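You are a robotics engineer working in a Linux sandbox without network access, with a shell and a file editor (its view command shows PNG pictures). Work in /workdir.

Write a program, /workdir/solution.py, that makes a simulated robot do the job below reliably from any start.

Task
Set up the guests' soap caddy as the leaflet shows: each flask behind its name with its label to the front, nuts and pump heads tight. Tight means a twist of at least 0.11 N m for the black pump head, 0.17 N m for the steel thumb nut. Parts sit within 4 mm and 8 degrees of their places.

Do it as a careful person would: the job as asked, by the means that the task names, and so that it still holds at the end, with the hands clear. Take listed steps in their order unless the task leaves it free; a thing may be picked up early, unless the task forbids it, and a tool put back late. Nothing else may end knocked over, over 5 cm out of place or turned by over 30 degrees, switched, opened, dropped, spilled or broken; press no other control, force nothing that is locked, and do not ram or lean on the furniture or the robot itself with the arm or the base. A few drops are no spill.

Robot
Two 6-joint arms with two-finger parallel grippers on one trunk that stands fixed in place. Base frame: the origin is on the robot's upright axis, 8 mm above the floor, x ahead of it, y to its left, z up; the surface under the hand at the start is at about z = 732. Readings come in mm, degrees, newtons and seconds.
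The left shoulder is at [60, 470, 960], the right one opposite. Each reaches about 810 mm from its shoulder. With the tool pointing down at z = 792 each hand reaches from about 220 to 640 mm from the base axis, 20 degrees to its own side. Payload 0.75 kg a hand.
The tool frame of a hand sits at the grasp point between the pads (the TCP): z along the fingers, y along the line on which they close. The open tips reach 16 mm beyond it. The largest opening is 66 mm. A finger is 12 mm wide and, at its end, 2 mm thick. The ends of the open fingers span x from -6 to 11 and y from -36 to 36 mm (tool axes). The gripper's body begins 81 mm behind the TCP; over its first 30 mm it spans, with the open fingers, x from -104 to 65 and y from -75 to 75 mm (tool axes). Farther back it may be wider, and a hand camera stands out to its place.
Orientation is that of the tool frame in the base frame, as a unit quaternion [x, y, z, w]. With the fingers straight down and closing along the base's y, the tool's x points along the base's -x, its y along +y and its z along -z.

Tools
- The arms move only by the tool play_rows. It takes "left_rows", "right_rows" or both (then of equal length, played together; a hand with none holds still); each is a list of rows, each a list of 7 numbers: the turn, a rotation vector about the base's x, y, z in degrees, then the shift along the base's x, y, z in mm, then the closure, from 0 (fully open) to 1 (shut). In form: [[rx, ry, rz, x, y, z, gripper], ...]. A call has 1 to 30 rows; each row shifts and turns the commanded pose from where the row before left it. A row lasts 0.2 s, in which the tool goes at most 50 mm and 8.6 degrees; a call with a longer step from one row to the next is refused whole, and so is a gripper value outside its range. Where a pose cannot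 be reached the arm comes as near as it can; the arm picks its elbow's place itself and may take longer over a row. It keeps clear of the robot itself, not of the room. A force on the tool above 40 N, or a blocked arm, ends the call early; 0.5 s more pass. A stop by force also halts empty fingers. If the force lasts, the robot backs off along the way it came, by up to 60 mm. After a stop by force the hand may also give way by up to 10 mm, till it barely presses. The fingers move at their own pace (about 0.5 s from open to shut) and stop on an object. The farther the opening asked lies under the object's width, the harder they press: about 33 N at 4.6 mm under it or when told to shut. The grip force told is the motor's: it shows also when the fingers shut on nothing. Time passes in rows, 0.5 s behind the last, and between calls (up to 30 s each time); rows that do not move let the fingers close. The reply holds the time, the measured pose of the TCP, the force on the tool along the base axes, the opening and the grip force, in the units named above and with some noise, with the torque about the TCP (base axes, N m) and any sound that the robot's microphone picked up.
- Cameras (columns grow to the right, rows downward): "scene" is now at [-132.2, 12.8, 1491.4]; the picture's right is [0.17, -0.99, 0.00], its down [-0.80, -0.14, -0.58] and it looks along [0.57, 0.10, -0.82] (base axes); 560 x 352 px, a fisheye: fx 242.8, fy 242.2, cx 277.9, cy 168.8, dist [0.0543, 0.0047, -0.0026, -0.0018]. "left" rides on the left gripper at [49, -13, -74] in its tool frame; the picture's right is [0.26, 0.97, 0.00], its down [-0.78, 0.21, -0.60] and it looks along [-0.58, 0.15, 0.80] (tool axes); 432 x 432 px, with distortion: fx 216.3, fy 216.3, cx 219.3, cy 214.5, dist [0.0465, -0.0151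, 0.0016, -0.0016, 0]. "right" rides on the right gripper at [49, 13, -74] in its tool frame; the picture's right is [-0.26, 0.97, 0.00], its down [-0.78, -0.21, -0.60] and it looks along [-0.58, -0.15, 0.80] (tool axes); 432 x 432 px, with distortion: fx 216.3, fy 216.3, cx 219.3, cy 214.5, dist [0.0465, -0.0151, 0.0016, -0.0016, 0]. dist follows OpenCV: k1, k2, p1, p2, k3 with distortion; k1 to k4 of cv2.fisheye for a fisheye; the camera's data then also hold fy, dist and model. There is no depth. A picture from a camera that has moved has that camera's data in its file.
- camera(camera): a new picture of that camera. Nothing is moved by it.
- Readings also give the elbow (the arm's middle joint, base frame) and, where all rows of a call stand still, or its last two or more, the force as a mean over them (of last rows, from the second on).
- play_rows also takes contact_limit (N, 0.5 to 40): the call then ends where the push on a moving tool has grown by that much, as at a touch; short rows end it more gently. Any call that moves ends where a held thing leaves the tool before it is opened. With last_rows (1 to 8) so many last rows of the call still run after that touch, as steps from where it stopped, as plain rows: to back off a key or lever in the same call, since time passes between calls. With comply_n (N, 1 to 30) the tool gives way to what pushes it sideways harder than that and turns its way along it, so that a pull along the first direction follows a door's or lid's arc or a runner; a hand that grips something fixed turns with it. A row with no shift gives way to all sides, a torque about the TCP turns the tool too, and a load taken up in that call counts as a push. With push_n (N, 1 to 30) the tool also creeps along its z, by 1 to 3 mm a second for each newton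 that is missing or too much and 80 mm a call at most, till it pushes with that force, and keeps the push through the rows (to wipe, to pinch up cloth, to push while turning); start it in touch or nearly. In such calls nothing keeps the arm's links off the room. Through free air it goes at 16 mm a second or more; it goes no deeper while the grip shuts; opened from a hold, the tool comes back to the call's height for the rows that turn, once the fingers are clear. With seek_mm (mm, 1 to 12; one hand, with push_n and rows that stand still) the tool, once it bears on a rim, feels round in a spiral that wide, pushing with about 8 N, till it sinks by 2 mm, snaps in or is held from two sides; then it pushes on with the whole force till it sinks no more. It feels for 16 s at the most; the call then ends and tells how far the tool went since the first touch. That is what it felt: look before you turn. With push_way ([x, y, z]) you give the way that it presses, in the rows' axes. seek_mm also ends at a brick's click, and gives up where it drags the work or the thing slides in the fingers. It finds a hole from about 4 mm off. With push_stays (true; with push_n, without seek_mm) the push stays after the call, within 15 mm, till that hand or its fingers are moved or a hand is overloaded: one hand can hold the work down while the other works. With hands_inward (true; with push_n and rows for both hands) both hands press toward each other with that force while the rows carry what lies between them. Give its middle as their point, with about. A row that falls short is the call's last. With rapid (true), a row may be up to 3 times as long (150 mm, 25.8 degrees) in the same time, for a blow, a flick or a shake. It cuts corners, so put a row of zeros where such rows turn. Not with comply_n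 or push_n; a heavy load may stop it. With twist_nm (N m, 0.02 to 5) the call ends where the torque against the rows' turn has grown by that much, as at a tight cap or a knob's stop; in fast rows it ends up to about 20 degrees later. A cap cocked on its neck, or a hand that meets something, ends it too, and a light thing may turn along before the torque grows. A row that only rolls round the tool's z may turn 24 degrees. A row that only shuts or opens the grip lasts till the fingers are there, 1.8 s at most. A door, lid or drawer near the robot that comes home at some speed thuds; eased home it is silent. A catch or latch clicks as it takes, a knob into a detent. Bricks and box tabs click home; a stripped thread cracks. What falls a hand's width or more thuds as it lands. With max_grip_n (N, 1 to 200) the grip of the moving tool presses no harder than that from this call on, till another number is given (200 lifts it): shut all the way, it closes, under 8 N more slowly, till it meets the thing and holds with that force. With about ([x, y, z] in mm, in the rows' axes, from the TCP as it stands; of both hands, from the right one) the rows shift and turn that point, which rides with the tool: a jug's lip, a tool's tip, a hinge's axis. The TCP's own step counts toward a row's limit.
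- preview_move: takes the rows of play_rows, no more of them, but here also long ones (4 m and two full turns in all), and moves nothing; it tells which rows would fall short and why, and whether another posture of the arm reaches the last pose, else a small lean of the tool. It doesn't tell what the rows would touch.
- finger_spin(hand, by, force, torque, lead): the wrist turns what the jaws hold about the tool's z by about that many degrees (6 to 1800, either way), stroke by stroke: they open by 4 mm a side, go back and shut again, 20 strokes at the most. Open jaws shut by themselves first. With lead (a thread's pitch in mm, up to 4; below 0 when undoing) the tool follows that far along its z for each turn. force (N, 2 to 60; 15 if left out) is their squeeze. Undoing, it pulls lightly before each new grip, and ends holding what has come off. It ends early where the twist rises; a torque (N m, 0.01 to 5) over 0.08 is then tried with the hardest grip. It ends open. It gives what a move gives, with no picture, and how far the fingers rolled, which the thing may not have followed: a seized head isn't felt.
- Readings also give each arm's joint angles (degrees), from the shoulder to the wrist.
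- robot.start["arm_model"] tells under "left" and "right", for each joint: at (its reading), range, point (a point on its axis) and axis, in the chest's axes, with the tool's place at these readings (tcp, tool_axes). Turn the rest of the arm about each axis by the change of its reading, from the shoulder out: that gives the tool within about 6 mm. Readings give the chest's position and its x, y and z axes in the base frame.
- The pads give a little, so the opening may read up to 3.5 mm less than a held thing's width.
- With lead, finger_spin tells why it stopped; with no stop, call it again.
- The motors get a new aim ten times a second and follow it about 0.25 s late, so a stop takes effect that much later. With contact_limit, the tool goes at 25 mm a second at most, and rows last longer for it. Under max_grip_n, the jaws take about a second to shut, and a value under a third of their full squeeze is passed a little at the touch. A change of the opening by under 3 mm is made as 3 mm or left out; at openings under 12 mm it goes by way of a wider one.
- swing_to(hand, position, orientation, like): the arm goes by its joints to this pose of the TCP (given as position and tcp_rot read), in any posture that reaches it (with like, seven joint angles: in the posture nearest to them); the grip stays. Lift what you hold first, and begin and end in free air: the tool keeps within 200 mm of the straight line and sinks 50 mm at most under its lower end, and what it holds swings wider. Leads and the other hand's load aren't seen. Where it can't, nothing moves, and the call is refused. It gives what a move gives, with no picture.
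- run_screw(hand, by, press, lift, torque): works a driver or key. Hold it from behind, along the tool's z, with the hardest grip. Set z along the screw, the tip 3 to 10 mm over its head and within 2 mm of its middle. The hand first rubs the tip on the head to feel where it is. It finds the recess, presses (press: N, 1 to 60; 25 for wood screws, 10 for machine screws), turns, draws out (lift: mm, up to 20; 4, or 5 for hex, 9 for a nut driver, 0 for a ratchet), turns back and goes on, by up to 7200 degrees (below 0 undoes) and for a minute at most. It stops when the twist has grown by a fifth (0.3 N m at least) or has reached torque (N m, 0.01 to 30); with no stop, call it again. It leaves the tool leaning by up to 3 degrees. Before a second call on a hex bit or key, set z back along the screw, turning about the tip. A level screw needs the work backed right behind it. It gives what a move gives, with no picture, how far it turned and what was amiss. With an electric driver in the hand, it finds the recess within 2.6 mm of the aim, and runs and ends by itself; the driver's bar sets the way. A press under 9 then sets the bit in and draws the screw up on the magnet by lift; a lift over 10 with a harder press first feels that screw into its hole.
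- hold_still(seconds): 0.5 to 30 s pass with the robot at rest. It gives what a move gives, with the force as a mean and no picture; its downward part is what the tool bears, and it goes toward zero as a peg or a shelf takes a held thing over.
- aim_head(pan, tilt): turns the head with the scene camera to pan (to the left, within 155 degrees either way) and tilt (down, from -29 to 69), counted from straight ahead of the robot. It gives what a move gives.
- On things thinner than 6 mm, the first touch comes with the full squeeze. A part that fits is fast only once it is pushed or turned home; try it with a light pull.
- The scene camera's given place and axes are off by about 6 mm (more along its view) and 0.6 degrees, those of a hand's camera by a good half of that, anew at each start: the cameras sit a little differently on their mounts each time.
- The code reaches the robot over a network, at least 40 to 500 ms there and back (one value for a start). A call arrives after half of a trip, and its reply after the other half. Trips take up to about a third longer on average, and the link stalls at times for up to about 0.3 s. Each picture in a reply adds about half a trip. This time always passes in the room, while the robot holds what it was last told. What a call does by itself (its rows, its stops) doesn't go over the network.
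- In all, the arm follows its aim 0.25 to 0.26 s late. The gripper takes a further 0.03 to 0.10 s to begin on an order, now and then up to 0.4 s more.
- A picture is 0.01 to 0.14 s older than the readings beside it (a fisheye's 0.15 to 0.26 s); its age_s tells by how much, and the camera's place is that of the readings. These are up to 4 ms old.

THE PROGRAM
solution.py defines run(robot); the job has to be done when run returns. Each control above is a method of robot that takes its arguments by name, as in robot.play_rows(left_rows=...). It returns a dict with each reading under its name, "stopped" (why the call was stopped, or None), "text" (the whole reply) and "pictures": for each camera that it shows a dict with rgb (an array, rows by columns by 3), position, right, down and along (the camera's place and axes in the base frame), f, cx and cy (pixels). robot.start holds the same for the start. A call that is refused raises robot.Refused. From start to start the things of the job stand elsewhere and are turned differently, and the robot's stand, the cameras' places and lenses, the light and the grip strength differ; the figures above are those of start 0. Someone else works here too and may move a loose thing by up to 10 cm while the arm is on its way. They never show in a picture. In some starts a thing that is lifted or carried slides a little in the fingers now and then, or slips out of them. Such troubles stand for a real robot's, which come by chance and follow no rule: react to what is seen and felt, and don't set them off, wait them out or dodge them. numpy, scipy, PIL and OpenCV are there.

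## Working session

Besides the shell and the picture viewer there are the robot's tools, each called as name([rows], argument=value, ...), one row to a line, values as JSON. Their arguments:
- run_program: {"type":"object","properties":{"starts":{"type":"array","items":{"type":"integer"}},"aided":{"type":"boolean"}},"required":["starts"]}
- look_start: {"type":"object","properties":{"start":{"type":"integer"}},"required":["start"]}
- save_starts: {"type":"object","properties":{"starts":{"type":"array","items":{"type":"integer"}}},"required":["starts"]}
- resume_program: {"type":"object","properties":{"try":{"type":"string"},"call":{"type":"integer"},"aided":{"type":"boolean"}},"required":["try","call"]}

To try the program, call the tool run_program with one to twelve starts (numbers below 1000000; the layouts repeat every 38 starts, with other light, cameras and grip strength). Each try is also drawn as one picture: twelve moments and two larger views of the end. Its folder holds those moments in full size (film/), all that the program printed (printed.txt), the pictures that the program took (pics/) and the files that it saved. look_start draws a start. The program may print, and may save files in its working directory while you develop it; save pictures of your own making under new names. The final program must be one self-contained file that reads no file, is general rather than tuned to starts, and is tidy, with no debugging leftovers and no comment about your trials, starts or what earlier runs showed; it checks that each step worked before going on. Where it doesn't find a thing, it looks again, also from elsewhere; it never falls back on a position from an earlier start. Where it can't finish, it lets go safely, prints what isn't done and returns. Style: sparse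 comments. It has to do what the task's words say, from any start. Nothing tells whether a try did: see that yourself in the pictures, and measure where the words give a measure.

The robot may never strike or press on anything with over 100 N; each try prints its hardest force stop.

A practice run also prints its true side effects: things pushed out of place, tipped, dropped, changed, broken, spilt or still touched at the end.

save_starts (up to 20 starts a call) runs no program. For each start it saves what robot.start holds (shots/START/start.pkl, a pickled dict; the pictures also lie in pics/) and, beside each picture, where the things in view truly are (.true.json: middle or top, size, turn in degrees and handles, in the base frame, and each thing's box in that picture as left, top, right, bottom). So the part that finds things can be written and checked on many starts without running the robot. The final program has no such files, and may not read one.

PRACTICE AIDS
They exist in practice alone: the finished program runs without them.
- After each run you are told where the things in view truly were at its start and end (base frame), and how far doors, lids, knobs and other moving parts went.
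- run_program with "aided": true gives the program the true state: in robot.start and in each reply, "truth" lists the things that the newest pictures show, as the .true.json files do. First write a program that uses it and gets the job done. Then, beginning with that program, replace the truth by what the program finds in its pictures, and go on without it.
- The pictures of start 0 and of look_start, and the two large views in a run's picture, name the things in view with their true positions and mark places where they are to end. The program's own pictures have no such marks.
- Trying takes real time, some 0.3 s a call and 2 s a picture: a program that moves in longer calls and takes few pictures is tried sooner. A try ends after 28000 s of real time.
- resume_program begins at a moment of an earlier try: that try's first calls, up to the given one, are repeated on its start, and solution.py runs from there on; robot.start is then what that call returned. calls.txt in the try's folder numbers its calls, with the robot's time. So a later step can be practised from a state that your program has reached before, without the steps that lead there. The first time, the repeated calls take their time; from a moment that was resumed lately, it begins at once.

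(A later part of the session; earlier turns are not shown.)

```bash
cd /workdir; cat src/30_pictures.py src/40_world.py src/45_room.py
```

```text
# ---------------------------------------------------------------- pictures and their edges

def sample(image, pixels):
    flat = np.asarray(pixels, np.float32).reshape(-1, 2)
    padded = np.resize(flat, (len(flat) // 1024 + 1, 1024, 2))
    values = cv2.remap(image, padded, None, cv2.INTER_LINEAR, borderMode=cv2.BORDER_CONSTANT)
    return values.reshape((-1,) + image.shape[2:])[:len(flat)].reshape(np.shape(pixels)[:-1] + image.shape[2:])


class Picture:
    def __init__(self, camera, data, readings):
        self.camera, self.readings, self.rgb = camera, readings, np.asarray(data["rgb"])[..., :3].astype(np.float32)
        self.given_pose = shift(data["position"])
        axes = np.array([data["right"], data["down"], data["along"]]).T
        self.given_pose[:3, :3] = Rotation.from_matrix(axes).as_matrix()
        self.pose = self.given_pose
        self.focal, self.centre = vec(data["f"], data.get("fy", data["f"])), vec(data["cx"], data["cy"])
        self.fisheye, self.lens = data.get("model") == "fisheye", np.array(data.get("dist", np.zeros(5)), float)
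        red, green, blue = np.moveaxis(self.rgb / self.table_colour().astype(np.float32), 2, 0)
        light = (red + green + blue) / 3
        hues = cv2.GaussianBlur(np.dstack([blue - red, green - (red + blue) / 2, light + 0.3]), (0, 0), 0.9)
        self.tone = np.dstack([cv2.GaussianBlur(light, (0, 0), 0.6), hues[..., :2] / hues[..., 2:]])
        self.slopes = [cv2.Scharr(self.tone, cv2.CV_32F, *order) / 32 for order in ((1, 0), (0, 1))]
        self.grain = 0.004 + 2 * float(np.median(np.abs(self.slopes[0][..., 0])))
        self.free = np.zeros(self.rgb.shape[:2], np.float32)
        self.free[3:-3, 3:-3] = 1

    def table_colour(self):
        """The table is the bluest of the large, light and even areas."""
        small = cv2.resize(self.rgb, None, fx=0.25, fy=0.25, interpolation=cv2.INTER_AREA)
        light = small.mean(2)
        even = cv2.morphologyEx(light, cv2.MORPH_GRADIENT, np.ones((3, 3))) < 0.15 * light
        colours = small[even & (light > 45) & (small[..., 0] > 0.5 * small[..., 1]) & (small.max(2) < 252)]
        if len(colours) < 20:
            return vec(130, 145, 155)
        blueness = colours[:, 2] / colours[:, 0]
        return np.median(colours[blueness >= 0.92 * np.percentile(blueness, 95)], axis=0)

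    def to_pixels(self, local):
        if self.fisheye:
            off = norm(local[..., :2], axis=-1) + 1e-9
            angle = np.arctan2(off, local[..., 2])
            bent = local[..., :2] * (angle * np.polyval(np.r_[self.lens[::-1], 1], angle ** 2) / off)[..., None]
        else:
            flat = np.clip(local[..., :2] / np.maximum(local[..., 2:], 1.0), -1.35, 1.35)
            x, y = flat[..., 0], flat[..., 1]
            k1, k2, p1, p2, k3 = self.lens
            r2 = x * x + y * y
            gain = 1 + r2 * (k1 + r2 * (k2 + r2 * k3)) + 2 * (p1 * y + p2 * x)
            bent = np.stack([x * gain + p2 * r2, y * gain + p1 * r2], axis=-1)
        return bent * self.focal + self.centre

    def project(self, points):
        return self.to_pixels(apply(inverse(self.pose), points))

    def rays(self, pixels):
        flat = ((np.asarray(pixels, float) - self.centre) / self.focal).reshape(-1, 1, 2)
        undo = cv2.fisheye.undistortPoints if self.fisheye else cv2.undistortPoints
        flat = undo(flat, np.eye(3), self.lens).reshape(-1, 2)
        return unit(np.c_[flat, np.ones(len(flat))]) @ self.pose[:3, :3].T

    def shows(self, points):
        ahead = unit(points - self.pose[:3, 3]) @ self.pose[:3, 2] > 0.4
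        return ahead & (sample(self.free, self.project(points)) > 0.99)

    def tint(self, finish):
        """From 0 to 1, how much each pixel looks like a finish."""
        return np.clip(self.tone @ np.float32(TINTS[finish][:3]) + TINTS[finish][3], 0, 1)

    def cover(self, bodies, rim):
        hidden = np.zeros(self.free.shape, np.uint8)
        for solids, pose in bodies:
            for solid in solids:
                local = apply(inverse(self.pose) @ pose, solid.points)
                pixels = local[:, :2] / np.maximum(local[:, 2:], 1) * self.focal * 1.015 + self.centre
                cv2.fillConvexPoly(hidden, cv2.convexHull(pixels.round().astype(np.int32)), 1)
        self.free *= 1 - cv2.dilate(hidden, np.ones((2 * rim + 1,) * 2))


class Outline:
    """Points on the edges that the first of the bodies should show in a picture."""

    def __init__(self, picture, bodies, count=1):
        eye, pixel = picture.pose[:3, 3], 1 / picture.focal[0]
        ends = np.concatenate([apply(pose, solid.edges(apply(inverse(pose), eye)))
                               for solids, pose in bodies[:count] for solid in solids if solid.drawn])
        lengths = norm(unit(ends[:, 0] - eye) - unit(ends[:, 1] - eye), axis=1) / pixel
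        self.spacing = np.clip(lengths.sum() / 700, 1.5, 5)
        marks = np.arange(self.spacing / 2, lengths.sum() - 1e-6, self.spacing)
        edge = np.searchsorted(np.cumsum(lengths), marks)
        ways = ends[edge, 0] - ends[edge, 1]
        points = ends[edge, 1] + ways * ((np.cumsum(lengths)[edge] - marks) / lengths[edge])[:, None]
        keep = picture.shows(points)
        points, ways = points[keep], ways[keep]
        rays = unit(points - eye)
        across = unit(np.cross(rays, ways))
        probes = np.concatenate([unit(rays + k * pixel * across) for k in (0, -1, 1)])
        depth, finish, _ = (k.reshape(3, -1) for k in cast(bodies, eye, probes))
        keep = (depth[0] > norm(points - eye, axis=1) - 1.5) & (finish[1] != finish[2])
        before, after = TONES[finish[1, keep]], TONES[finish[2, keep]]
        brighter = (after[:, 0] > before[:, 1]) * 1.0 - (before[:, 0] > after[:, 1])
        self.contrast = np.c_[brighter, 1.5 * unit(after[:, 2:] - before[:, 2:])].astype(np.float32)
        self.shiny = np.isin(finish[1:, keep], [FINISHES.index("silver"), FINISHES.index("post")]).any(0)
        self.worth = np.where(np.maximum(before[:, 1], after[:, 1]) > FINISH["black top"][1], 1, 0.3)
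        self.picture, self.points = picture, points[keep]
        self.pixels = picture.project(self.points)
        self.motion = np.stack([picture.project(self.points + 0.01 * k) - self.pixels for k in np.eye(3)], axis=2) * 100
        along = unit(np.einsum("nij,nj->ni", self.motion, ways[keep]))
        self.normals = np.c_[-along[:, 1], along[:, 0]].astype(np.float32)
        pull = np.einsum("ni,nij->nj", self.normals, self.motion)
        self.by_twist = np.c_[np.cross(self.points, pull), pull]

    def response(self, offsets, chosen=slice(None)):
        """How well the picture shows each point's edge at its pixel + offsets[..., point, :]."""
        dx, dy = (sample(slope, self.pixels[chosen] + offsets) for slope in self.picture.slopes)
        nx, ny, contrast = self.normals[chosen, :1], self.normals[chosen, 1:], self.contrast[chosen]
        across, along = dx * nx + dy * ny, dy * nx - dx * ny
        strength, askew = (np.einsum("...nc,nc->...n", k, contrast) for k in (across, along))
        strength = np.maximum(strength, 0)
        either_way = np.clip(np.abs(across[..., 0]) - np.abs(along[..., 0]), 0, 1.5 * strength + self.shiny[chosen])
        return strength + either_way * (contrast[:, 0] == 0), np.abs(askew)

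    def candidates(self, reach):
        """Offsets along the normals of up to four edges near each point, and their credibility."""
        steps = np.arange(-reach - 0.5, reach + 0.6, 0.5)
        strength, askew = (k.T for k in self.response(steps[:, None, None] * self.normals))
        left, middle, right = strength[:, :-2], strength[:, 1:-1], strength[:, 2:]
        clear = np.maximum(middle - askew[:, 1:-1] - self.picture.grain, 0) * ((middle >= left) & (middle > right))
        offsets = steps[1:-1] + np.clip(0.25 * (right - left) / np.maximum(2 * middle - left - right, 1e-9), -0.3, 0.3)
        credit = clear / (clear + self.picture.grain + 0.15 * clear.max(1, keepdims=True))
        best = np.argsort(-credit, axis=1)[:, :4]
        return np.take_along_axis(offsets, best, 1), np.take_along_axis(credit, best, 1)

    def search(self, spread):
        """The best match among the twists spread @ z, where z is standard normal."""
        chosen, rng = slice(None, None, len(self.points) // 130 + 1), np.random.default_rng(0)
        levers = np.cross(np.eye(3), self.points[chosen, None]).transpose(0, 2, 1)
        moves = np.concatenate([self.motion[chosen] @ levers, self.motion[chosen]], axis=2) @ spread
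        _, sizes, ways = np.linalg.svd(moves.reshape(-1, 6) / np.sqrt(len(moves)), full_matrices=False)
        if sizes[0] < 1.3:
            return np.zeros(6)
        ways, sizes = ways[sizes > 0.6], sizes[sizes > 0.6]
        cell = 1.5 if sizes[0] > 8 else 1.0
        half = int(min(3 * sizes[0] + 3, 60) / cell)
        grid = np.stack(np.mgrid[-half:half + 1, -half:half + 1], axis=-1) * cell
        strength, askew = self.response(grid[:, :, None], chosen)
        clear = np.maximum(strength - 1.5 * askew - self.picture.grain, 0)
        table = (clear / (clear + 0.03)).astype(np.float32)
        moves = (moves @ ways.T / cell).astype(np.float32)
        tries = np.r_[np.zeros((1, len(sizes))), rng.normal(size=(int(min(60 * sizes[0] ** 2, 6000)), len(sizes))) * 1.2]
        for slack, kept in ((3, 60), (1, 30), (0, 15), (0, 1)):
            slack = min(slack, int(sizes[0] / 3))
            loose = cv2.dilate(table, np.ones((2 * slack + 1,) * 2)).reshape(table.shape)
            i, j = (np.clip(np.rint(tries @ moves[:, k].T).astype(int) + half, 0, 2 * half) for k in (0, 1))
            score = loose[i, j, np.arange(len(moves))].mean(1) - 0.004 * np.sum(tries ** 2, axis=1)
            best = tries[np.argsort(-score)[:kept]]
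            jitter = np.minimum((slack + 0.7) * cell / sizes, 1) / np.sqrt(len(sizes)) * 1.3
            tries = np.r_[best, np.repeat(best, 30, axis=0) + rng.normal(size=(30 * len(best), len(sizes))) * jitter]
        return best[0] @ ways


class Match:
    """Fits the first bodies to a picture's edges by a move of the frame, whose covariance is doubt."""

    def __init__(self, picture, bodies, frame, doubt, count=1):
        self.score, self.length, self.pose, self.surprise = 0.0, 0.0, frame, 0.0
        root, axes = np.linalg.cholesky(doubt + 1e-6 * np.eye(6)), twists(frame[:3, 3], frame[:3, :3])
        outline = Outline(picture, bodies, count)
        if len(outline.points) < 8:
            return
        z = outline.search(axes @ root)
        for reach, widths in ((4, (1.8, 1.5, 1.2, 1.0)), (2, (0.9, 0.8, 0.7, 0.7))):
            moved = frame @ nudged(np.eye(4), root @ z) @ inverse(frame)
            outline = Outline(picture, [(s, moved @ pose) for s, pose in bodies[:count]] + bodies[count:], count)
            if len(outline.points) < 8:
                return
            offsets, credit = outline.candidates(reach)
            slopes = outline.by_twist @ twists((moved @ frame)[:3, 3], frame[:3, :3])
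            offsets = offsets + (slopes @ root @ z)[:, None]
            for width in widths:
                shares = credit * np.exp(-0.5 * ((offsets - (slopes @ root @ z)[:, None]) / width) ** 2)
                total = shares.sum(1)
                self.agreement = total / (total + 0.15)
                # Neighbouring points err alike, so a whole outline counts as a few dozen measurements.
                weights = self.agreement / (0.6 * width) ** 2 * min(outline.spacing / 8, 30 / len(total))
                self.information = slopes.T @ (slopes * weights[:, None])
                self.evidence = slopes.T @ (weights * (shares * offsets).sum(1) / (total + 1e-9))
                z = np.linalg.solve(np.eye(6) + root.T @ self.information @ root, root.T @ self.evidence)
        self.outline, self.pose, self.surprise = outline, frame @ nudged(np.eye(4), root @ z), norm(z)
        self.score = np.average(self.agreement, weights=outline.worth)
        self.length = outline.worth.sum() * outline.spacing
# ---------------------------------------------------------------- where everything is

FREE = 1e3
ARM_DOUBT = vec(1, 0.8, 0.8, 3, 1.3, 1.5, 0.5, 0.5, 0.5, 4, 4, 4)
HAND_DOUBT = vec(0.25, 0.25, 0.2, 0.8, 0.8, 0.8)


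class World:
    """A Kalman filter over a tree of frames. Each frame has six errors: turns and shifts in its own axes."""

    def __init__(self):
        names = ["table", "scene camera", *SHAPES]
        names += [hand + piece for hand in HANDS for piece in (" joints", " shoulder", "", " camera")]
        self.slot = {name: slice(6 * k, 6 * k + 6) for k, name in enumerate(names)}
        self.covariance = np.zeros((6 * len(names),) * 2)
        self.local, self.parent = {}, {}
        self.offsets = {hand: np.zeros(6) for hand in HANDS}
        self.reading, self.bent, self.labels, self.table_edge = {}, {}, {}, None
        self.place("table", shift(0, 0, 735), (0.03, 0.03, 0.01, 0.01, 0.01, 12))
        for hand in HANDS:
            self.place(hand + " shoulder", shift(SHOULDER[hand]), ARM_DOUBT[6:])
            self.place(hand + " joints", np.eye(4), ARM_DOUBT[:6], hand + " shoulder")
            self.place(hand, np.eye(4), HAND_DOUBT, hand + " joints")
            self.place(hand + " camera", CAMERA_MOUNT[hand], (0.4, 0.4, 0.4, 2.5, 2.5, 4.5), hand)

    def place(self, name, local, doubt, parent=None):
        slot = self.slot[name]
        self.local[name], self.parent[name] = local, parent
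        self.covariance[slot], self.covariance[:, slot] = 0, 0
        self.covariance[slot, slot] = np.diag(np.square(doubt))

    def forget(self, name):
        for child in self.children(name):
            self.forget(child)
        for record in (self.local, self.parent, self.labels):
            record.pop(name, None)

    def state(self):
        return copy.deepcopy(vars(self))

    def restore(self, state):
        vars(self).update(copy.deepcopy(state))

    def things(self):
        return [name for name in SHAPES if name in self.local]

    def children(self, name):
        return [thing for thing in self.things() if self.parent[thing] == name]

    def family(self, name):
        return [name] + [thing for child in self.children(name) for thing in self.family(child)]

    def pose(self, name, seen_from=None):
        pose = self.pose(self.parent[name]) @ self.local[name] if name else np.eye(4)
        return inverse(self.pose(seen_from)) @ pose if seen_from else pose

    def gain(self, name):
        """The frame's twist for each error."""
        if name is None:
            return np.zeros((6, len(self.covariance)))
        gain, pose = self.gain(self.parent[name]), self.pose(name)
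        gain[:, self.slot[name]] = self.bent[name] if name in self.bent else twists(pose[:3, 3], pose[:3, :3])
        return gain

    def relative_gain(self, name, other, frame):
        return np.linalg.solve(twists(frame[:3, 3], frame[:3, :3]), self.gain(name) - self.gain(other))

    def doubt(self, name, other, frame):
        gain = self.relative_gain(name, other, frame)
        return gain @ self.covariance @ gain.T

    def attach(self, name, parent):
        change = np.eye(len(self.covariance))
        change[self.slot[name]] = self.relative_gain(name, parent, self.pose(name))
        self.covariance = change @ self.covariance @ change.T
        self.local[name], self.parent[name] = self.pose(name, parent), parent

    def note_label(self, flask, signs):
        """Adds up the signs of a label on a flask's four faces, and makes the likeliest face its front."""
        signs = self.labels.get(flask, vec(0.01, 0, 0, 0)) + signs
        face, change, slot = signs.argmax(), np.eye(len(self.covariance)), self.slot[flask]
        change[slot, slot] = np.kron(np.eye(2), spin(-90 * face)[:3, :3])
        self.covariance = change @ self.covariance @ change.T
        self.local[flask], self.labels[flask] = self.local[flask] @ spin(90 * face), np.roll(signs, -face)

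    def loosen(self, name, doubt):
        """Allows for an unseen move of a thing: about the pads in the tool's axes if it is held, else in the base's."""
        own, parent = self.pose(name), self.parent[name]
        frame = self.pose(parent) @ shift(PAD) if parent in HANDS else shift(own[:3, 3])
        spread = np.linalg.solve(twists(own[:3, 3], own[:3, :3]), twists(frame[:3, 3], frame[:3, :3])) * doubt
        self.covariance[self.slot[name], self.slot[name]] += spread @ spread.T

    def correct(self, gain, information, evidence):
        """Takes in a measurement of gain @ errors, in information form."""
        cross = self.covariance @ gain.T
        weight = cross @ np.linalg.inv(np.eye(len(gain)) + information @ gain @ cross)
        self.covariance -= weight @ information @ cross.T
        self.covariance = (self.covariance + self.covariance.T) / 2
        errors = weight @ evidence
        for name in self.local:
            step = errors[self.slot[name]]
            self.local[name] = self.local[name] @ shift(step[3:]) @ turn(step[:3])
        for hand in HANDS:
            self.offsets[hand] += errors[self.slot[hand + " joints"]]
            self.read(hand, self.reading[hand])

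    def pin(self, name, other, local, doubt):
        """Takes in that the thing has this pose in the other's frame, with these doubts along the pose's axes."""
        step = step_between(inverse(local) @ self.pose(name, other), np.eye(4))
        frame = self.pose(other) @ local @ shift(-step[3:])
        information = np.diag(1 / np.square(doubt))
        self.correct(self.relative_gain(name, other, frame), information, information @ step)

    def read(self, hand, reading):
        """Takes in a new reading; the part of the hand's error that no offset explains changes with the way gone."""
        way = step_between(self.reading.get(hand, reading), reading)
        kept, slot = np.exp(-norm(way[:3]) / 90 - norm(way[3:]) / 300), self.slot[hand]
        self.covariance[slot] *= kept
        self.covariance[:, slot] *= kept
        self.covariance[slot, slot] += np.diag(HAND_DOUBT ** 2) * (1 - kept ** 2)
        self.local[hand] = nudged(np.eye(4), kept * step_between(np.eye(4), self.local[hand]))
        joints = joints_for(hand, reading)
        frames = arm_frames(hand, joints + self.offsets[hand])
        self.local[hand + " joints"] = shift(-SHOULDER[hand]) @ frames[-1] @ inverse(arm_frames(hand, joints)[-1]) @ reading
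        self.reading[hand], self.bent[hand + " joints"] = reading, joint_twists(frames)

    def unbent(self, hand, tool):
        return shift(SHOULDER[hand]) @ inverse(self.local[hand + " shoulder"]) @ tool @ inverse(self.local[hand])

    def joints_at(self, hand, tool):
        """What the joints read when the tool truly has this pose."""
        return joints_for(hand, self.unbent(hand, tool)) - self.offsets[hand]

    def within_reach(self, hand, tool, span=584):
        """The tool pose, drawn toward the shoulder if the wrist is too far from it."""
        wrist = apply(self.unbent(hand, tool), -HAND_LENGTH * UP) - SHOULDER[hand]
        excess = norm(wrist[:2]) - np.sqrt(max(span ** 2 - wrist[2] ** 2, 1))
        return shift(*(-max(excess, 0) * unit(wrist[:2])), 0) @ tool

    def tool_at(self, hand, joints):
        plain = arm_frames(hand, joints + self.offsets[hand])[-1]
        return self.local[hand + " shoulder"] @ shift(-SHOULDER[hand]) @ plain @ self.local[hand]

    def strain(self, hand, tool):
        """A cost that grows near the joints' limits."""
        joints = self.joints_at(hand, tool)
        margin = np.minimum(joints - JOINT_LOW, JOINT_HIGH - joints)
        return np.sum(np.maximum(1 - margin / vec(5, 6, 16, 10, 10, 6), 0) ** 2 + BLOCKED * (margin < 0), axis=-1)
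# ---------------------------------------------------------------- room to move

def surface_points(solids, spacing=5):
    rng, points = np.random.default_rng(0), []
    for solid in solids:
        hull = ConvexHull(solid.points)
        found = [np.linspace(a, b, int(norm(a - b) / 2) + 2) for a, b in solid.ends]
        for corners in solid.points[hull.simplices]:
            area = norm(np.cross(corners[1] - corners[0], corners[2] - corners[0])) / 2
            found.append(rng.dirichlet((1, 1, 1), int(area / spacing ** 2)) @ corners)
        found = np.concatenate(found)
        for hole in solid.holes:
            found = found[(found @ hole.planes[:, :3].T + hole.planes[:, 3]).max(1) > 0.01]
        points.append(found[np.unique(np.round(found / spacing), axis=0, return_index=True)[1]])
    return np.concatenate(points)


class Bulk:
    """Convex pieces in the tool's frame, each with the distance that it should keep from things."""

    def __init__(self, opening, load=None):
        pieces = [(solid.points, 15) for solid in HAND]
        for side in (-1, 1):
            tip, joint = box((-2, 9), (0, 2), (16,)), box((-6.5, 11.5), (1.5, 6.5), (3,))
            knuckle = box((-22, 21), (6, 25), (-40,))
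            for points, want in ((np.r_[tip, joint], 2), (np.r_[joint, knuckle], 6),
                                 (np.r_[knuckle, box(27.5, (7, 26.5), (-79, -50))], 10)):
                pieces.append(((points + [0, opening / 2, 0]) * [1, side, 1], want))
        if load is not None:
            pieces.append((load, 12))
        planes = [np.unique(ConvexHull(points).equations.round(4), axis=0) for points, _ in pieces]
        self.planes = np.array([np.resize(k, (max(map(len, planes)), 4)) for k in planes], np.float32)
        self.corners = np.array([np.resize(points, (16, 3)) for points, _ in pieces])
        self.want = vec(*[want for _, want in pieces])


def hand_points(tool, opening):
    fingers = [(FINGER_POINTS + [0, opening / 2, 0]) * [1, side, 1] for side in (-1, 1)]
    return apply(tool, np.concatenate([HAND_POINTS, *fingers]))


def arm_points(hand, tool, opening):
    frames = arm_frames(hand, joints_for(hand, tool))
    return np.r_[hand_points(tool, opening), apply(frames[2], FOREARM_POINTS)]


POINTS = {name: surface_points(solids) for name, solids in SHAPES.items()}
CORNERS = {name: box(*zip(points.min(0), points.max(0))) for name, points in POINTS.items()}
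HAND_POINTS, FINGER_POINTS = surface_points(HAND, 12), surface_points(FINGERS[1])
FOREARM_POINTS = surface_points([Solid(box(60, 60, (-40, FOREARM)))], 20)
# The edge of the robot's own platform, with the distance that the arms keep from it.
PLATFORM_POINTS = surface_points([Solid(box((130, 184), 610, (765, 842)))], 8)


class Room:
    """What a hand has to keep clear of."""

    def __init__(self, world, without=(), more=()):
        clouds = [apply(world.pose(name), POINTS[name]) for name in world.things() if name not in without]
        points = np.concatenate([PLATFORM_POINTS, *clouds, *more])
        self.points = points[np.argsort(points[:, 2])].astype(np.float32)
        self.heights, self.floor = self.points[:, 2].copy(), world.pose("table")[2, 3]

    def gaps(self, bulk, tool):
        corners = apply(tool, bulk.corners)
        gaps = corners[..., 2].min(1) - self.floor
        near = self.points[np.searchsorted(self.heights, np.float32(self.floor + gaps.min() - 40)):]
        low, high = corners.min((0, 1)) - 40, corners.max((0, 1)) + 40
        near = near[(near[:, 1] > low[1]) & (near[:, 1] < high[1]) & (near[:, 0] > low[0]) & (near[:, 0] < high[0])]
        planes = (bulk.planes @ inverse(tool)).astype(np.float32)
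        return np.minimum(gaps, (planes[..., :3] @ near.T + planes[..., 3:]).max(1).min(1, initial=40))

    def crowding(self, bulk, tool, extra=0):
        gaps = self.gaps(bulk, tool)
        return BLOCKED if gaps.min() < 0 else np.sum(np.maximum(1 - gaps / (bulk.want + extra), 0) ** 2) * 3


def route(world, room, bulk, hand, goal):
    """Joint angles along a clear way to a tool pose, by a lazily checked road map; None if there is none."""
    rng, scale, start = np.random.default_rng(0), vec(9, 9, 6, 3.5, 3.5, 1.6), world.pose(hand)
    nodes = [world.joints_at(hand, start), world.joints_at(hand, goal)]
    vias = [raised(end, height) for end in (start, goal) for height in (30, 70, 120, 180, 250)]
    vias += [end @ shift(0, 0, -back) for end in (start, goal) for back in (40, 100)]
    for share in np.clip(rng.uniform(-0.3, 1.3, 50), 0, 1):
        between = world.tool_at(hand, nodes[0] + share * (nodes[1] - nodes[0]))
        vias.append(shift(rng.uniform((-130, -80, 0), (50, 80, 240))) @ between)
    vias = [world.within_reach(hand, via) for via in vias]
    nodes = np.array(nodes + [world.joints_at(hand, via) for via in vias if world.strain(hand, via) < BLOCKED])
    lengths = norm((nodes[:, None] - nodes) * scale, axis=2)
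    tight = np.array([0, 0] + [room.crowding(bulk, world.tool_at(hand, q), 18) for q in nodes[2:]])
    costs, checked = lengths + 40 + 30 * (tight[:, None] + tight), {}

    def between(i, j, stride):
        return np.linspace(nodes[i], nodes[j], int(lengths[i, j] / stride) + 2)[1:]

    for _ in range(600):
        before, path = dijkstra(costs, indices=0, return_predecessors=True)[1], [1]
        while path[0] != 0:
            path.insert(0, before[path[0]])
        edges = list(zip(path, path[1:]))
        fresh = [edge for edge in edges if frozenset(edge) not in checked]
        if not fresh:
            clear = all(checked[frozenset(edge)] < BLOCKED for edge in edges)
            return np.concatenate([between(*edge, 45) for edge in edges]) if clear else None
        (i, j), total = fresh[0], 0
        for q in rng.permutation(between(i, j, 22)[:-1]):
            total += room.crowding(bulk, world.tool_at(hand, q), 18)
            if total >= BLOCKED:
                break
        checked[frozenset((i, j))] = total
        costs[i, j] = costs[j, i] = costs[i, j] + 60 * total
    return None
```

```bash
cd /workdir; cat src/47_plans.py src/48_search.py
```

```text
# ---------------------------------------------------------------- choosing grips

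# width: between the pads; opening: of the jaws around it; tips: height of the fingertips on the part.
# Heights over its seat: lift, from where it comes straight down; entry, where it can catch; inside, where it is past that.
Handling = namedtuple("Handling", "width opening tips lift entry inside", defaults=(0, 0, 0))
HANDLING = {"dish": Handling(1.5, 17.5, 4.8, 26, 5.5, 2.2), "flask": Handling(23, 43, 126.5, 56, 34.5, 29),
            "plate": Handling(42, 53, -3, 40, 21, 11.5), "nut": Handling(23, 37, 4.5, 25, 3, 1.5),
            "pump": Handling(31.5, 44, 4.5, 118, 8, 4), "pump's top": Handling(21, 34, 38.5),
            "pump's tube": Handling(3.5, 22, -35), "plate's holes": Handling(37, 56, 0)}
Grip = namedtuple("Grip", "hand handling lean tool")
# aside: a shift that takes the part out from under something before it is lifted.
Move = namedtuple("Move", "cost grip holder local final aside", defaults=(BLOCKED, None, None, None, False, np.eye(4)))
LEANS = (0, 10, 20, 30, 38, 45, 52, -10, -20, -30, -38)
FLAT_LEANS = (60, 70, 80, 90, 105, 120, 135, -50, -65, -80, -95, -115)
APPROACH = 56
NOZZLE = np.linspace((0, -12, 43), (0, -28, 40), 6)
bulk_for = functools.cache(Bulk)


def kind(name):
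    return name.split()[-1]


def lift_from(holder, name):
    return 28 if holder in ("table", "rest") else HANDLING[kind(name)].lift


def backed(tool, distance):
    return tool @ shift(0, 0, -distance)


def hold_at(point, bearing, lean):
    """A tool pose that points toward the bearing as it leans, with its lowest fingertip corner level with the point."""
    rise = max((16 - PAD[2]) * np.cos(lean * RAD) + 5.5 * abs(np.sin(lean * RAD)), 5.5)
    return shift(point + rise * UP) @ spin(bearing) @ turn(0, -lean, 0) @ DOWNWARD @ shift(-PAD)


def holds(part):
    """Tool poses in the part's frame, with their leans, extra costs and the piece that is gripped."""
    tips = HANDLING[part].tips
    if part == "dish":
        for x, y, higher, bearing, lean in itertools.product((-35, 0, 35), (-17.3, 17.3), (0, 2.7), (0, 180), LEANS):
            yield hold_at(vec(x, y, tips + higher), bearing, lean), lean, abs(x) / 15 + higher / 2, part
    elif part == "plate":
        for x, aslant, bearing, lean in itertools.product((-20, 0, 20), (-20, -14, -8, 0, 8, 14, 20), (0, 180), LEANS):
            slanted = shift(x, 0, 3) @ turn(aslant, 0, 0) @ shift(0, 0, -3 - 0.27 * abs(aslant))
            yield slanted @ hold_at(tips * UP, bearing, lean), lean, abs(x) / 5 + abs(aslant) / 6, part
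            if not aslant:
                yield hold_at(vec(x, 0, 2.8), bearing, lean), lean, abs(x) / 5 + 4, part
        for x, height, bearing, lean in itertools.product((-31, 31), (-1, 2.8), (90, 270), (0, 10, -10, 20, -20, 30, -30)):
            yield hold_at(vec(x, 0, height), bearing, lean), lean, 2 + height / 2 + abs(lean) / 15, "plate's holes"
    else:
        for bearing, lean in itertools.product(range(0, 360, 15), LEANS + FLAT_LEANS):
            yield hold_at(tips * UP, bearing, lean), lean, (lean < 0) / 2, part
            if part == "pump":
                yield hold_at(HANDLING["pump's top"].tips * UP, bearing, lean), lean, (lean < 0) / 2 + 1, "pump's top"
            for lower in (0, 30) if part == "pump" and abs(lean) > 75 else ():
                yield hold_at((HANDLING["pump's tube"].tips - lower) * UP, bearing, lean), lean, 3 + lower / 30, "pump's tube"


def tipped(seat, grip, offset):
    """The dish over its seat with one corner low, the one across from the fingers and away from the shoulder."""
    corner = -np.sign(vec(apply(inverse(seat), SHOULDER[grip.hand])[0], grip.tool[1, 3], 0))
    return shift(offset * corner + 5 * UP) @ turn(-10 * corner[1], 3 * corner[0], 0)


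def nozzle_gap(tool, opening):
    """Between a pump's nozzle and the fingers of a tool that is given in the pump's frame."""
    fingers = bulk_for(opening).planes[len(HAND):]
    return (fingers[..., :3] @ apply(inverse(tool), NOZZLE).T + fingers[..., 3:]).max(1).min() - 3


@functools.cache
def ways_to_hold(name):
    """Grips with their costs."""
    found = []
    for tool, lean, cost, piece in holds(kind(name)):
        handling = HANDLING[piece]
        planes, own = bulk_for(handling.opening).planes, apply(inverse(tool), POINTS[name][::3])
        if name in FLASKS + PUMPS and (planes[..., :3] @ own.T + planes[..., 3:]).max(1).min() < 1:
            continue
        if name in PUMPS:
            gap = min(nozzle_gap(backed(tool, k), handling.opening) for k in (0, 15, 30, 45))
            if gap < 3.5 or nozzle_gap(tool, handling.width) < 1.5:
                continue
            cost += max(9 - gap, 0) / 8
        cost += 2.2 + abs(lean) / 40 if lean in FLAT_LEANS else (lean / 40) ** 2
        found += [(cost, Grip(hand, handling, lean, tool)) for hand in HANDS]
    return found


def ranked(options):
    return sorted((option for option in options if option[0] < BLOCKED), key=lambda option: option[0])


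def some(options, count):
    """The best of the ranked options and a sample of the rest."""
    return options[:count] + options[count::len(options) // count + 1]


def vacant(world, pose, but=None):
    return all(norm(world.pose(name)[:3, 3] - pose[:3, 3]) > 20 for name in world.things() if name != but)


def cheaper(*moves):
    return min(moves, key=lambda move: move.cost)


def seats_of(task):
    """A pump's nozzle ends as it was set on; it faces the front as on the leaflet wherever a grip allows that."""
    yaws = [(0, yaw) for yaw in task.yaws] + [(15 + abs(k) / 60, k) for k in range(-160, 181, 20) if task.parts == PUMPS]
    return [Move(cost, None, task.holder, task.local @ spin(yaw), True) for cost, yaw in yaws]


class Planner:
    """Finds a grip that takes a part from where it is to its seat, or else to a place in between."""

    def __init__(self, world, name, held=None, shunned=()):
        self.world, self.name, self.room = world, name, Room(world, [name])
        self.exits, self.leeway = ([], 4) if held else (self.ways_out(), 0)
        options = [(cost + shunned.count(grip[:3]), grip) for cost, grip in ways_to_hold(name)]
        self.first = [(0, held)] if held else self.usable(self.exits, options)

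    def ways_out(self):
        """The part's present place, with the shifts that free it."""
        here = Move(0, None, self.world.parent[self.name], self.world.local[self.name])
        own = apply(self.world.pose(self.name), POINTS[self.name])
        above = self.room.points[self.room.heights > own[:, 2].min() + 17]
        overhead, around, found = cKDTree(above[:, :2]), cKDTree(above), []
        if here.holder not in ("table", "rest") or overhead.query(own[:, :2])[0].min() > 5:
            return [here]
        least, rise = min(around.query(own)[0].min() - 0.5, 5), 7 if self.name in PUMPS else 3
        for bearing in range(0, 360, 15):
            cost = 0
            for distance in range(4, 160, 4):
                aside = shift(apply(spin(bearing), (distance, 0, rise)))
                gap = around.query(apply(aside, own), distance_upper_bound=20)[0].min()
                cost += 0.08 + max(12 - gap, 0) / 40
                if gap < least:
                    break
                if overhead.query(apply(aside, own)[:, :2], distance_upper_bound=20)[0].min() > 18:
                    found.append(here._replace(cost=cost, aside=aside))
                    break
        return ranked(found)[:4] or [here._replace(cost=10)]

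    def reaching(self, place, options):
        """Adds to each grip's cost that of reaching a place with it. Also gives tool poses that have to be clear."""
        pose, final = self.world.pose(place.holder) @ place.local, kind(self.name) * place.final
        costs, grips = zip(*options)
        tools = pose @ np.array([tipped(pose, grip, 3) @ grip.tool if final == "dish" else grip.tool for grip in grips])
        back, left = APPROACH * (not final or final in THREADS), np.array([grip.hand == "left" for grip in grips])

        def strain(poses):
            result = np.zeros(len(poses))
            result[left], result[~left] = self.world.strain("left", poses[left]), self.world.strain("right", poses[~left])
            return result

        lifted = raised(place.aside @ tools, lift_from(place.holder, self.name))
        costs = 2 * sum(map(strain, (tools, lifted, backed(tools, back)))) + costs + place.cost + BLOCKED * (tools[:, 2, 2] > 0)
        if final == "plate":
            costs += (np.maximum(np.abs(tools[:, 2, 1]) / RAD - 8, 0) / 2.5) ** 2
            costs += [BLOCKED * (grip.handling != HANDLING["plate"]) for grip in grips]
        if final in THREADS:
            costs += np.minimum(strain(pose @ spin(-45) @ inverse(pose) @ tools), 0.5 if final == "pump" else 3)
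        return costs, np.stack([tools, raised(place.aside @ tools, 25), backed(tools, back / 2)], axis=1)

    def crowded(self, cost, grip, tools):
        for tool in tools:
            if cost < BLOCKED:
                cost += self.room.crowding(bulk_for(grip.handling.opening), raised(tool, self.leeway))
        return cost

    def usable(self, places, options):
        """The grips that work at one of the places, the cheapest first."""
        costs, tools = map(np.array, zip(*[self.reaching(place, options) for place in places]))
        return ranked((min(self.crowded(costs[i, k], grip, tools[i, k]) for i in np.argsort(costs[:, k])[:3]), grip)
                      for k, (_, grip) in enumerate(options))

    def direct(self, places, options, bound=BLOCKED):
        """The cheapest move to one of the places with one of the grips."""
        move = Move(bound)
        for place in places if options else ():
            costs, tools = self.reaching(place, options)
            for k in some(sorted(np.nonzero(costs < move.cost)[0], key=costs.item), 25):
                if costs[k] < move.cost:
                    grip = options[k][1]
                    move = cheaper(move, place._replace(cost=self.crowded(costs[k], grip, tools[k]), grip=grip))
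        return move

    def by_way_of(self, stops, last, move):
        """A move to a stop from which one of the last grips goes on, if both are cheaper than the given move."""
        legs = [(self.reaching(stop, self.first)[0].min(), self.reaching(stop._replace(cost=0), last)[0].min(), stop)
                for stop in some(stops, 400)]
        for least, rest, stop in some(ranked((there + onward, onward, stop) for there, onward, stop in legs), 60):
            there = self.direct([stop] * int(least < move.cost), self.first, move.cost - rest - 0.3)
            if there.grip:
                onward = self.direct([stop._replace(cost=0)], last, move.cost - there.cost)
                move = there._replace(cost=there.cost + onward.cost) if onward.grip else move
        return move

    def best(self, seats):
        lying = tilt_of(self.world.pose(self.name)) > 45
        if lying:
            seats = seats + [stop._replace(cost=stop.cost + 2) for stop in some(self.stops(), 40)]
        move = self.direct(seats, self.first)
        if not self.first or move.cost < min(self.first[0][0], 6 * lying) + 3 + 3 * lying:
            return move
        last = self.usable(seats, [option for option in ways_to_hold(self.name) if option[0] < 5])
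        if last and not lying:
            move = self.by_way_of(self.stops(), last, move)
        if last and kind(self.name) in LYING and (lying or move.cost > 15):
            move = self.by_way_of(self.free_spots(LYING[kind(self.name)]), last, move)
        return move

    def stops(self):
        """Where the part can be left upright for a while."""
        world, name = self.world, self.name
        if name == "plate" and "rest" in world.local:
            return [Move(4, None, "rest", shift(0, y, REST_TOP) @ spin(yaw)) for y in (0, -12, 12, -18, 18)
                    for yaw in (0, 180)] + self.free_spots([np.eye(4)])
        if name not in PUMPS:
            return self.free_spots([np.eye(4)])
        return [Move(2, None, task.holder, task.local @ spin(yaw)) for task in STEPS[-1] for yaw in range(0, 360, 20)
                if vacant(world, world.pose(task.holder) @ task.local, name)]

    def free_spots(self, attitudes):
        """Places on the bare table, which cost more far away and close to other things."""
        tree, here, found = cKDTree(self.room.points[::3, :2]), self.world.pose(self.name)[:2, 3], []
        yaws = range(0, 360, 360 if self.name in NUTS else 45)
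        for x, y in itertools.product(range(250, 580, 40), range(-600, 601, 40)):
            if cv2.pointPolygonTest(self.world.table_edge, (x, y), True) > 90:
                for attitude, yaw in itertools.product(attitudes, yaws):
                    spot = shift(x, y, 0) @ spin(yaw) @ attitude
                    gap = tree.query(apply(spot, POINTS[self.name][::7])[:, :2], distance_upper_bound=60)[0].min()
                    if gap > 20:
                        found.append(Move(2.5 + max(55 - gap, 0) / 15 + norm(here - (x, y)) / 600, None, "table", spot))
        return ranked(found)


def best_stroke(world, name, options, wanted):
    """Of the grips with costs, the one that turns the part best clockwise, and how far it can."""
    room, pose, known = Room(world, [name]), world.pose(name), {}

    def possible(grip, angle):
        tool = spin(-angle) @ grip.tool
        key = (*grip[:3], round(heading(tool[:3, 1]) / 7.5) % 48)
        if key not in known:
            tools = [backed(pose @ tool, k) for k in (0, APPROACH / 2, APPROACH)]
            known[key] = (all(world.strain(grip.hand, at) < 0.9 for at in tools[::2])
                          and all(room.crowding(bulk_for(grip.handling.opening), at) < 1.5 for at in tools))
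        return known[key]

    strokes = []
    for cost, grip in options:
        angle = next((k for k in np.arange(0, 250, 7.5) if not possible(grip, k)), 250) - 7.5
        strokes.append(((min(angle, wanted) + angle / 1000) / (1.5 + cost), grip, min(angle, wanted)))
    return max(strokes, key=lambda stroke: stroke[0])[1:]
# ---------------------------------------------------------------- searching the table

CELL = 3
GRID = np.stack(np.mgrid[120:930:CELL, -840:780:CELL], axis=-1).astype(np.float32)
SYMMETRY = {"dish": 180, "plate": 180, "stand": 180, "flask": 90, "nut": 1}


def tint_of(name):
    finish = FINISHES[SHAPES[name][0].finish]
    return finish if finish in TINTS else None


def depth_map(picture, bodies, tint):
    """How far one sees past the known bodies; not at all where they have the tint that is sought."""
    rows, columns = picture.free.shape
    pixels = np.stack(np.meshgrid(np.arange(1.5, columns, 4), np.arange(1.5, rows, 4)), axis=-1)
    depth, finish, _ = cast(bodies, picture.pose[:3, 3], picture.rays(pixels))
    depth[np.array([name.split()[0] == tint for name in FINISHES])[finish]] = 0
    depth = np.minimum(depth, 2000).astype(np.float32).reshape(pixels.shape[:2])
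    return cv2.resize(cv2.erode(depth, np.ones((3, 3))), (columns, rows), interpolation=cv2.INTER_NEAREST)


def plan_view(picture, depth, tint, height):
    """A picture laid on the grid at a height: where it shows, and its tint or its edges' doubled angles."""
    points = np.dstack([GRID, np.full(GRID.shape[:2], height, np.float32)])
    pixels = picture.project(points).astype(np.float32)
    shown = picture.shows(points) & (sample(depth, pixels) > norm(points - picture.pose[:3, 3], axis=2) - 5)
    if tint:
        return shown, shown * sample(picture.tint(tint), pixels)
    tone = sample(picture.tone, cv2.resize(pixels, None, fx=2, fy=2)) * np.float32([1, 2, 2])
    slope = (cv2.Scharr(tone, cv2.CV_32F, 0, 1) + 1j * cv2.Scharr(tone, cv2.CV_32F, 1, 0)) / 32
    edges = np.sum(slope ** 2, axis=2) / (np.sum(np.abs(slope) ** 2, axis=2) + (0.012 + picture.grain) ** 2)
    return shown, shown * edges.reshape(len(GRID), 2, -1, 2).mean((1, 3))


def table_edge(views, floor):
    """The outline of the table top."""
    shown, bare = (sum(k) for k in zip(*[plan_view(*view, "bare", floor) for view in views]))
    bare = cv2.morphologyEx(np.uint8(bare > 0.45 * shown + 0.4), cv2.MORPH_OPEN, np.ones((7, 7)))
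    return cv2.convexHull(GRID[bare == bare.max()])


def label_signs(picture, bodies, flask):
    """For each face of the first body: up to 1 if it shows a label, down to -1 if it is bare."""
    patch = np.stack(np.meshgrid(np.linspace(-11, 11, 5), -22.6, np.linspace(52, 92, 7)), axis=-1).reshape(-1, 3)
    eye, tint, signs = picture.pose[:3, 3], picture.tint(tint_of(flask)), np.zeros(4)
    for face in range(4):
        pose = bodies[0][1] @ spin(90 * face)
        points = apply(pose, patch)
        rays = unit(points - eye)
        facing = np.mean(rays @ pose[:3, 1])
        seen = picture.shows(points) & (cast(bodies, eye, rays)[0] > norm(points - eye, axis=1) - 3)
        if facing > 0.08 and seen.mean() > 0.3:
            sign = np.clip(1.25 - 5 * sample(tint, picture.project(points[seen])).mean(), -1, 1)
            signs[face] = sign * seen.mean() * np.clip(4 * facing - 0.7 if sign > 0 else 3 * facing - 0.2, 0, 1)
    return signs


def stencil(name, attitude):
    """Level layers of points, with weights for a tint or with doubled angles for edges."""
    tint, solids = tint_of(name), SHAPES[name]
    if tint:
        solids = [solid for solid in solids if FINISHES[solid.finish] == tint]
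        corners = apply(attitude, np.concatenate([solid.points for solid in solids]))
        low, high = corners.min(0), corners.max(0)
        plane = np.stack(np.mgrid[low[0] - 12:high[0] + 12:1.5, low[1] - 12:high[1] + 12:1.5, 0:1], axis=-1)[:, :, 0]
        planes = [plane + height * UP for height in low[2] + (high[2] - low[2]) * vec(0.12, 0.38, 0.64, 0.9)]
        own = apply(inverse(attitude), planes)
        inside = np.any([(own @ solid.planes[:, :3].T + solid.planes[:, 3]).max(3) < 0 for solid in solids], axis=0)
        for plane, section in zip(planes, inside):
            ring = (cv2.distanceTransform(np.uint8(~section), cv2.DIST_L2, 3) < 7) & ~section
            weights = (section - (0.8 if name in PUMPS else 0.5) * ring * section.sum() / ring.sum()) / inside.sum()
            yield plane[0, 0, 2], plane[section | ring], weights[section | ring]
        return
    ends = apply(attitude, np.concatenate([solid.edges(apply(inverse(attitude), 1e4 * UP)) for solid in solids if solid.drawn]))
    ends = ends[np.abs(ends[:, 0, 2] - ends[:, 1, 2]) < 0.5]
    lines = [np.linspace(a, b, int(norm(a - b)) + 2) for a, b in ends]
    points, ways = np.concatenate([line[1:] for line in lines]), np.concatenate([np.diff(line, axis=0) for line in lines])
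    weights = (unit(ways) @ [1j, -1, 0]) ** 2 * norm(ways, axis=1) / norm(ways, axis=1).sum()
    for height in np.unique(points[:, 2].round()):
        layer = points[:, 2].round() == height
        if layer.mean() > 0.15:
            yield height, points[layer], weights[layer]


def likely_poses(views, floor, area, name, attitude, count):
    """The places on the table where a thing in this attitude agrees best with (picture, depth map) views."""
    tint, layers, peaks = tint_of(name), [], []
    for height, points, weights in stencil(name, attitude):
        shown, cue = (sum(k) for k in zip(*[plan_view(*view, tint, floor + height) for view in views]))
        fields = np.float32([cue.real, cue.imag, shown] / (shown + 1.5) ** (0.3 if tint else 1))
        layers.append((points, weights, [cv2.GaussianBlur(field, (0, 0), 0.6) for field in fields]))
    radius = max(norm(points[:, :2], axis=1).max() for points, _, _ in layers)
    period, half = SYMMETRY.get(kind(name), 360) if tilt_of(attitude) < 5 else 360, int(radius / CELL) + 1
    allowed = cv2.fillConvexPoly(np.zeros(GRID.shape[:2], np.float32), np.int32((area - GRID[0, 0])[..., ::-1] / CELL), 1)
    for yaw in np.linspace(0, period, int(period * RAD * radius / (10 if tint else 5 + radius / 60)) + 1, endpoint=False):
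        score = np.zeros(GRID.shape[:2], np.float32)
        for points, weights, fields in layers:
            cells = tuple(np.rint(apply(spin(yaw), points)[:, :2].T / CELL).astype(int) + half)
            turned = weights * np.exp(2j * yaw * RAD * (not tint))
            for field, values in zip(fields, (turned.real, turned.imag, -0.08 * np.abs(weights))):
                kernel = np.zeros((2 * half + 1,) * 2, np.float32)
                np.add.at(kernel, cells, values)
                score += cv2.filter2D(field, -1, kernel, borderType=cv2.BORDER_CONSTANT) if values.any() else 0
        score *= allowed
        for _ in range(count):
            i, j = np.unravel_index(score.argmax(), score.shape)
            peaks.append((score[i, j], GRID[i, j], yaw))
            score[max(i - 6, 0):i + 7, max(j - 6, 0):j + 7] = 0
    chosen = []
    for score, point, yaw in sorted(peaks, key=lambda peak: -peak[0]):
        if all(norm(point - at) > max(radius / 2, 18) or abs(wrap(yaw - turned, period)) > 30 for _, at, turned in chosen):
            chosen.append((score, point, yaw))
    return [(score, shift(*point, 0) @ spin(yaw) @ attitude) for score, point, yaw in chosen[:count]]
```

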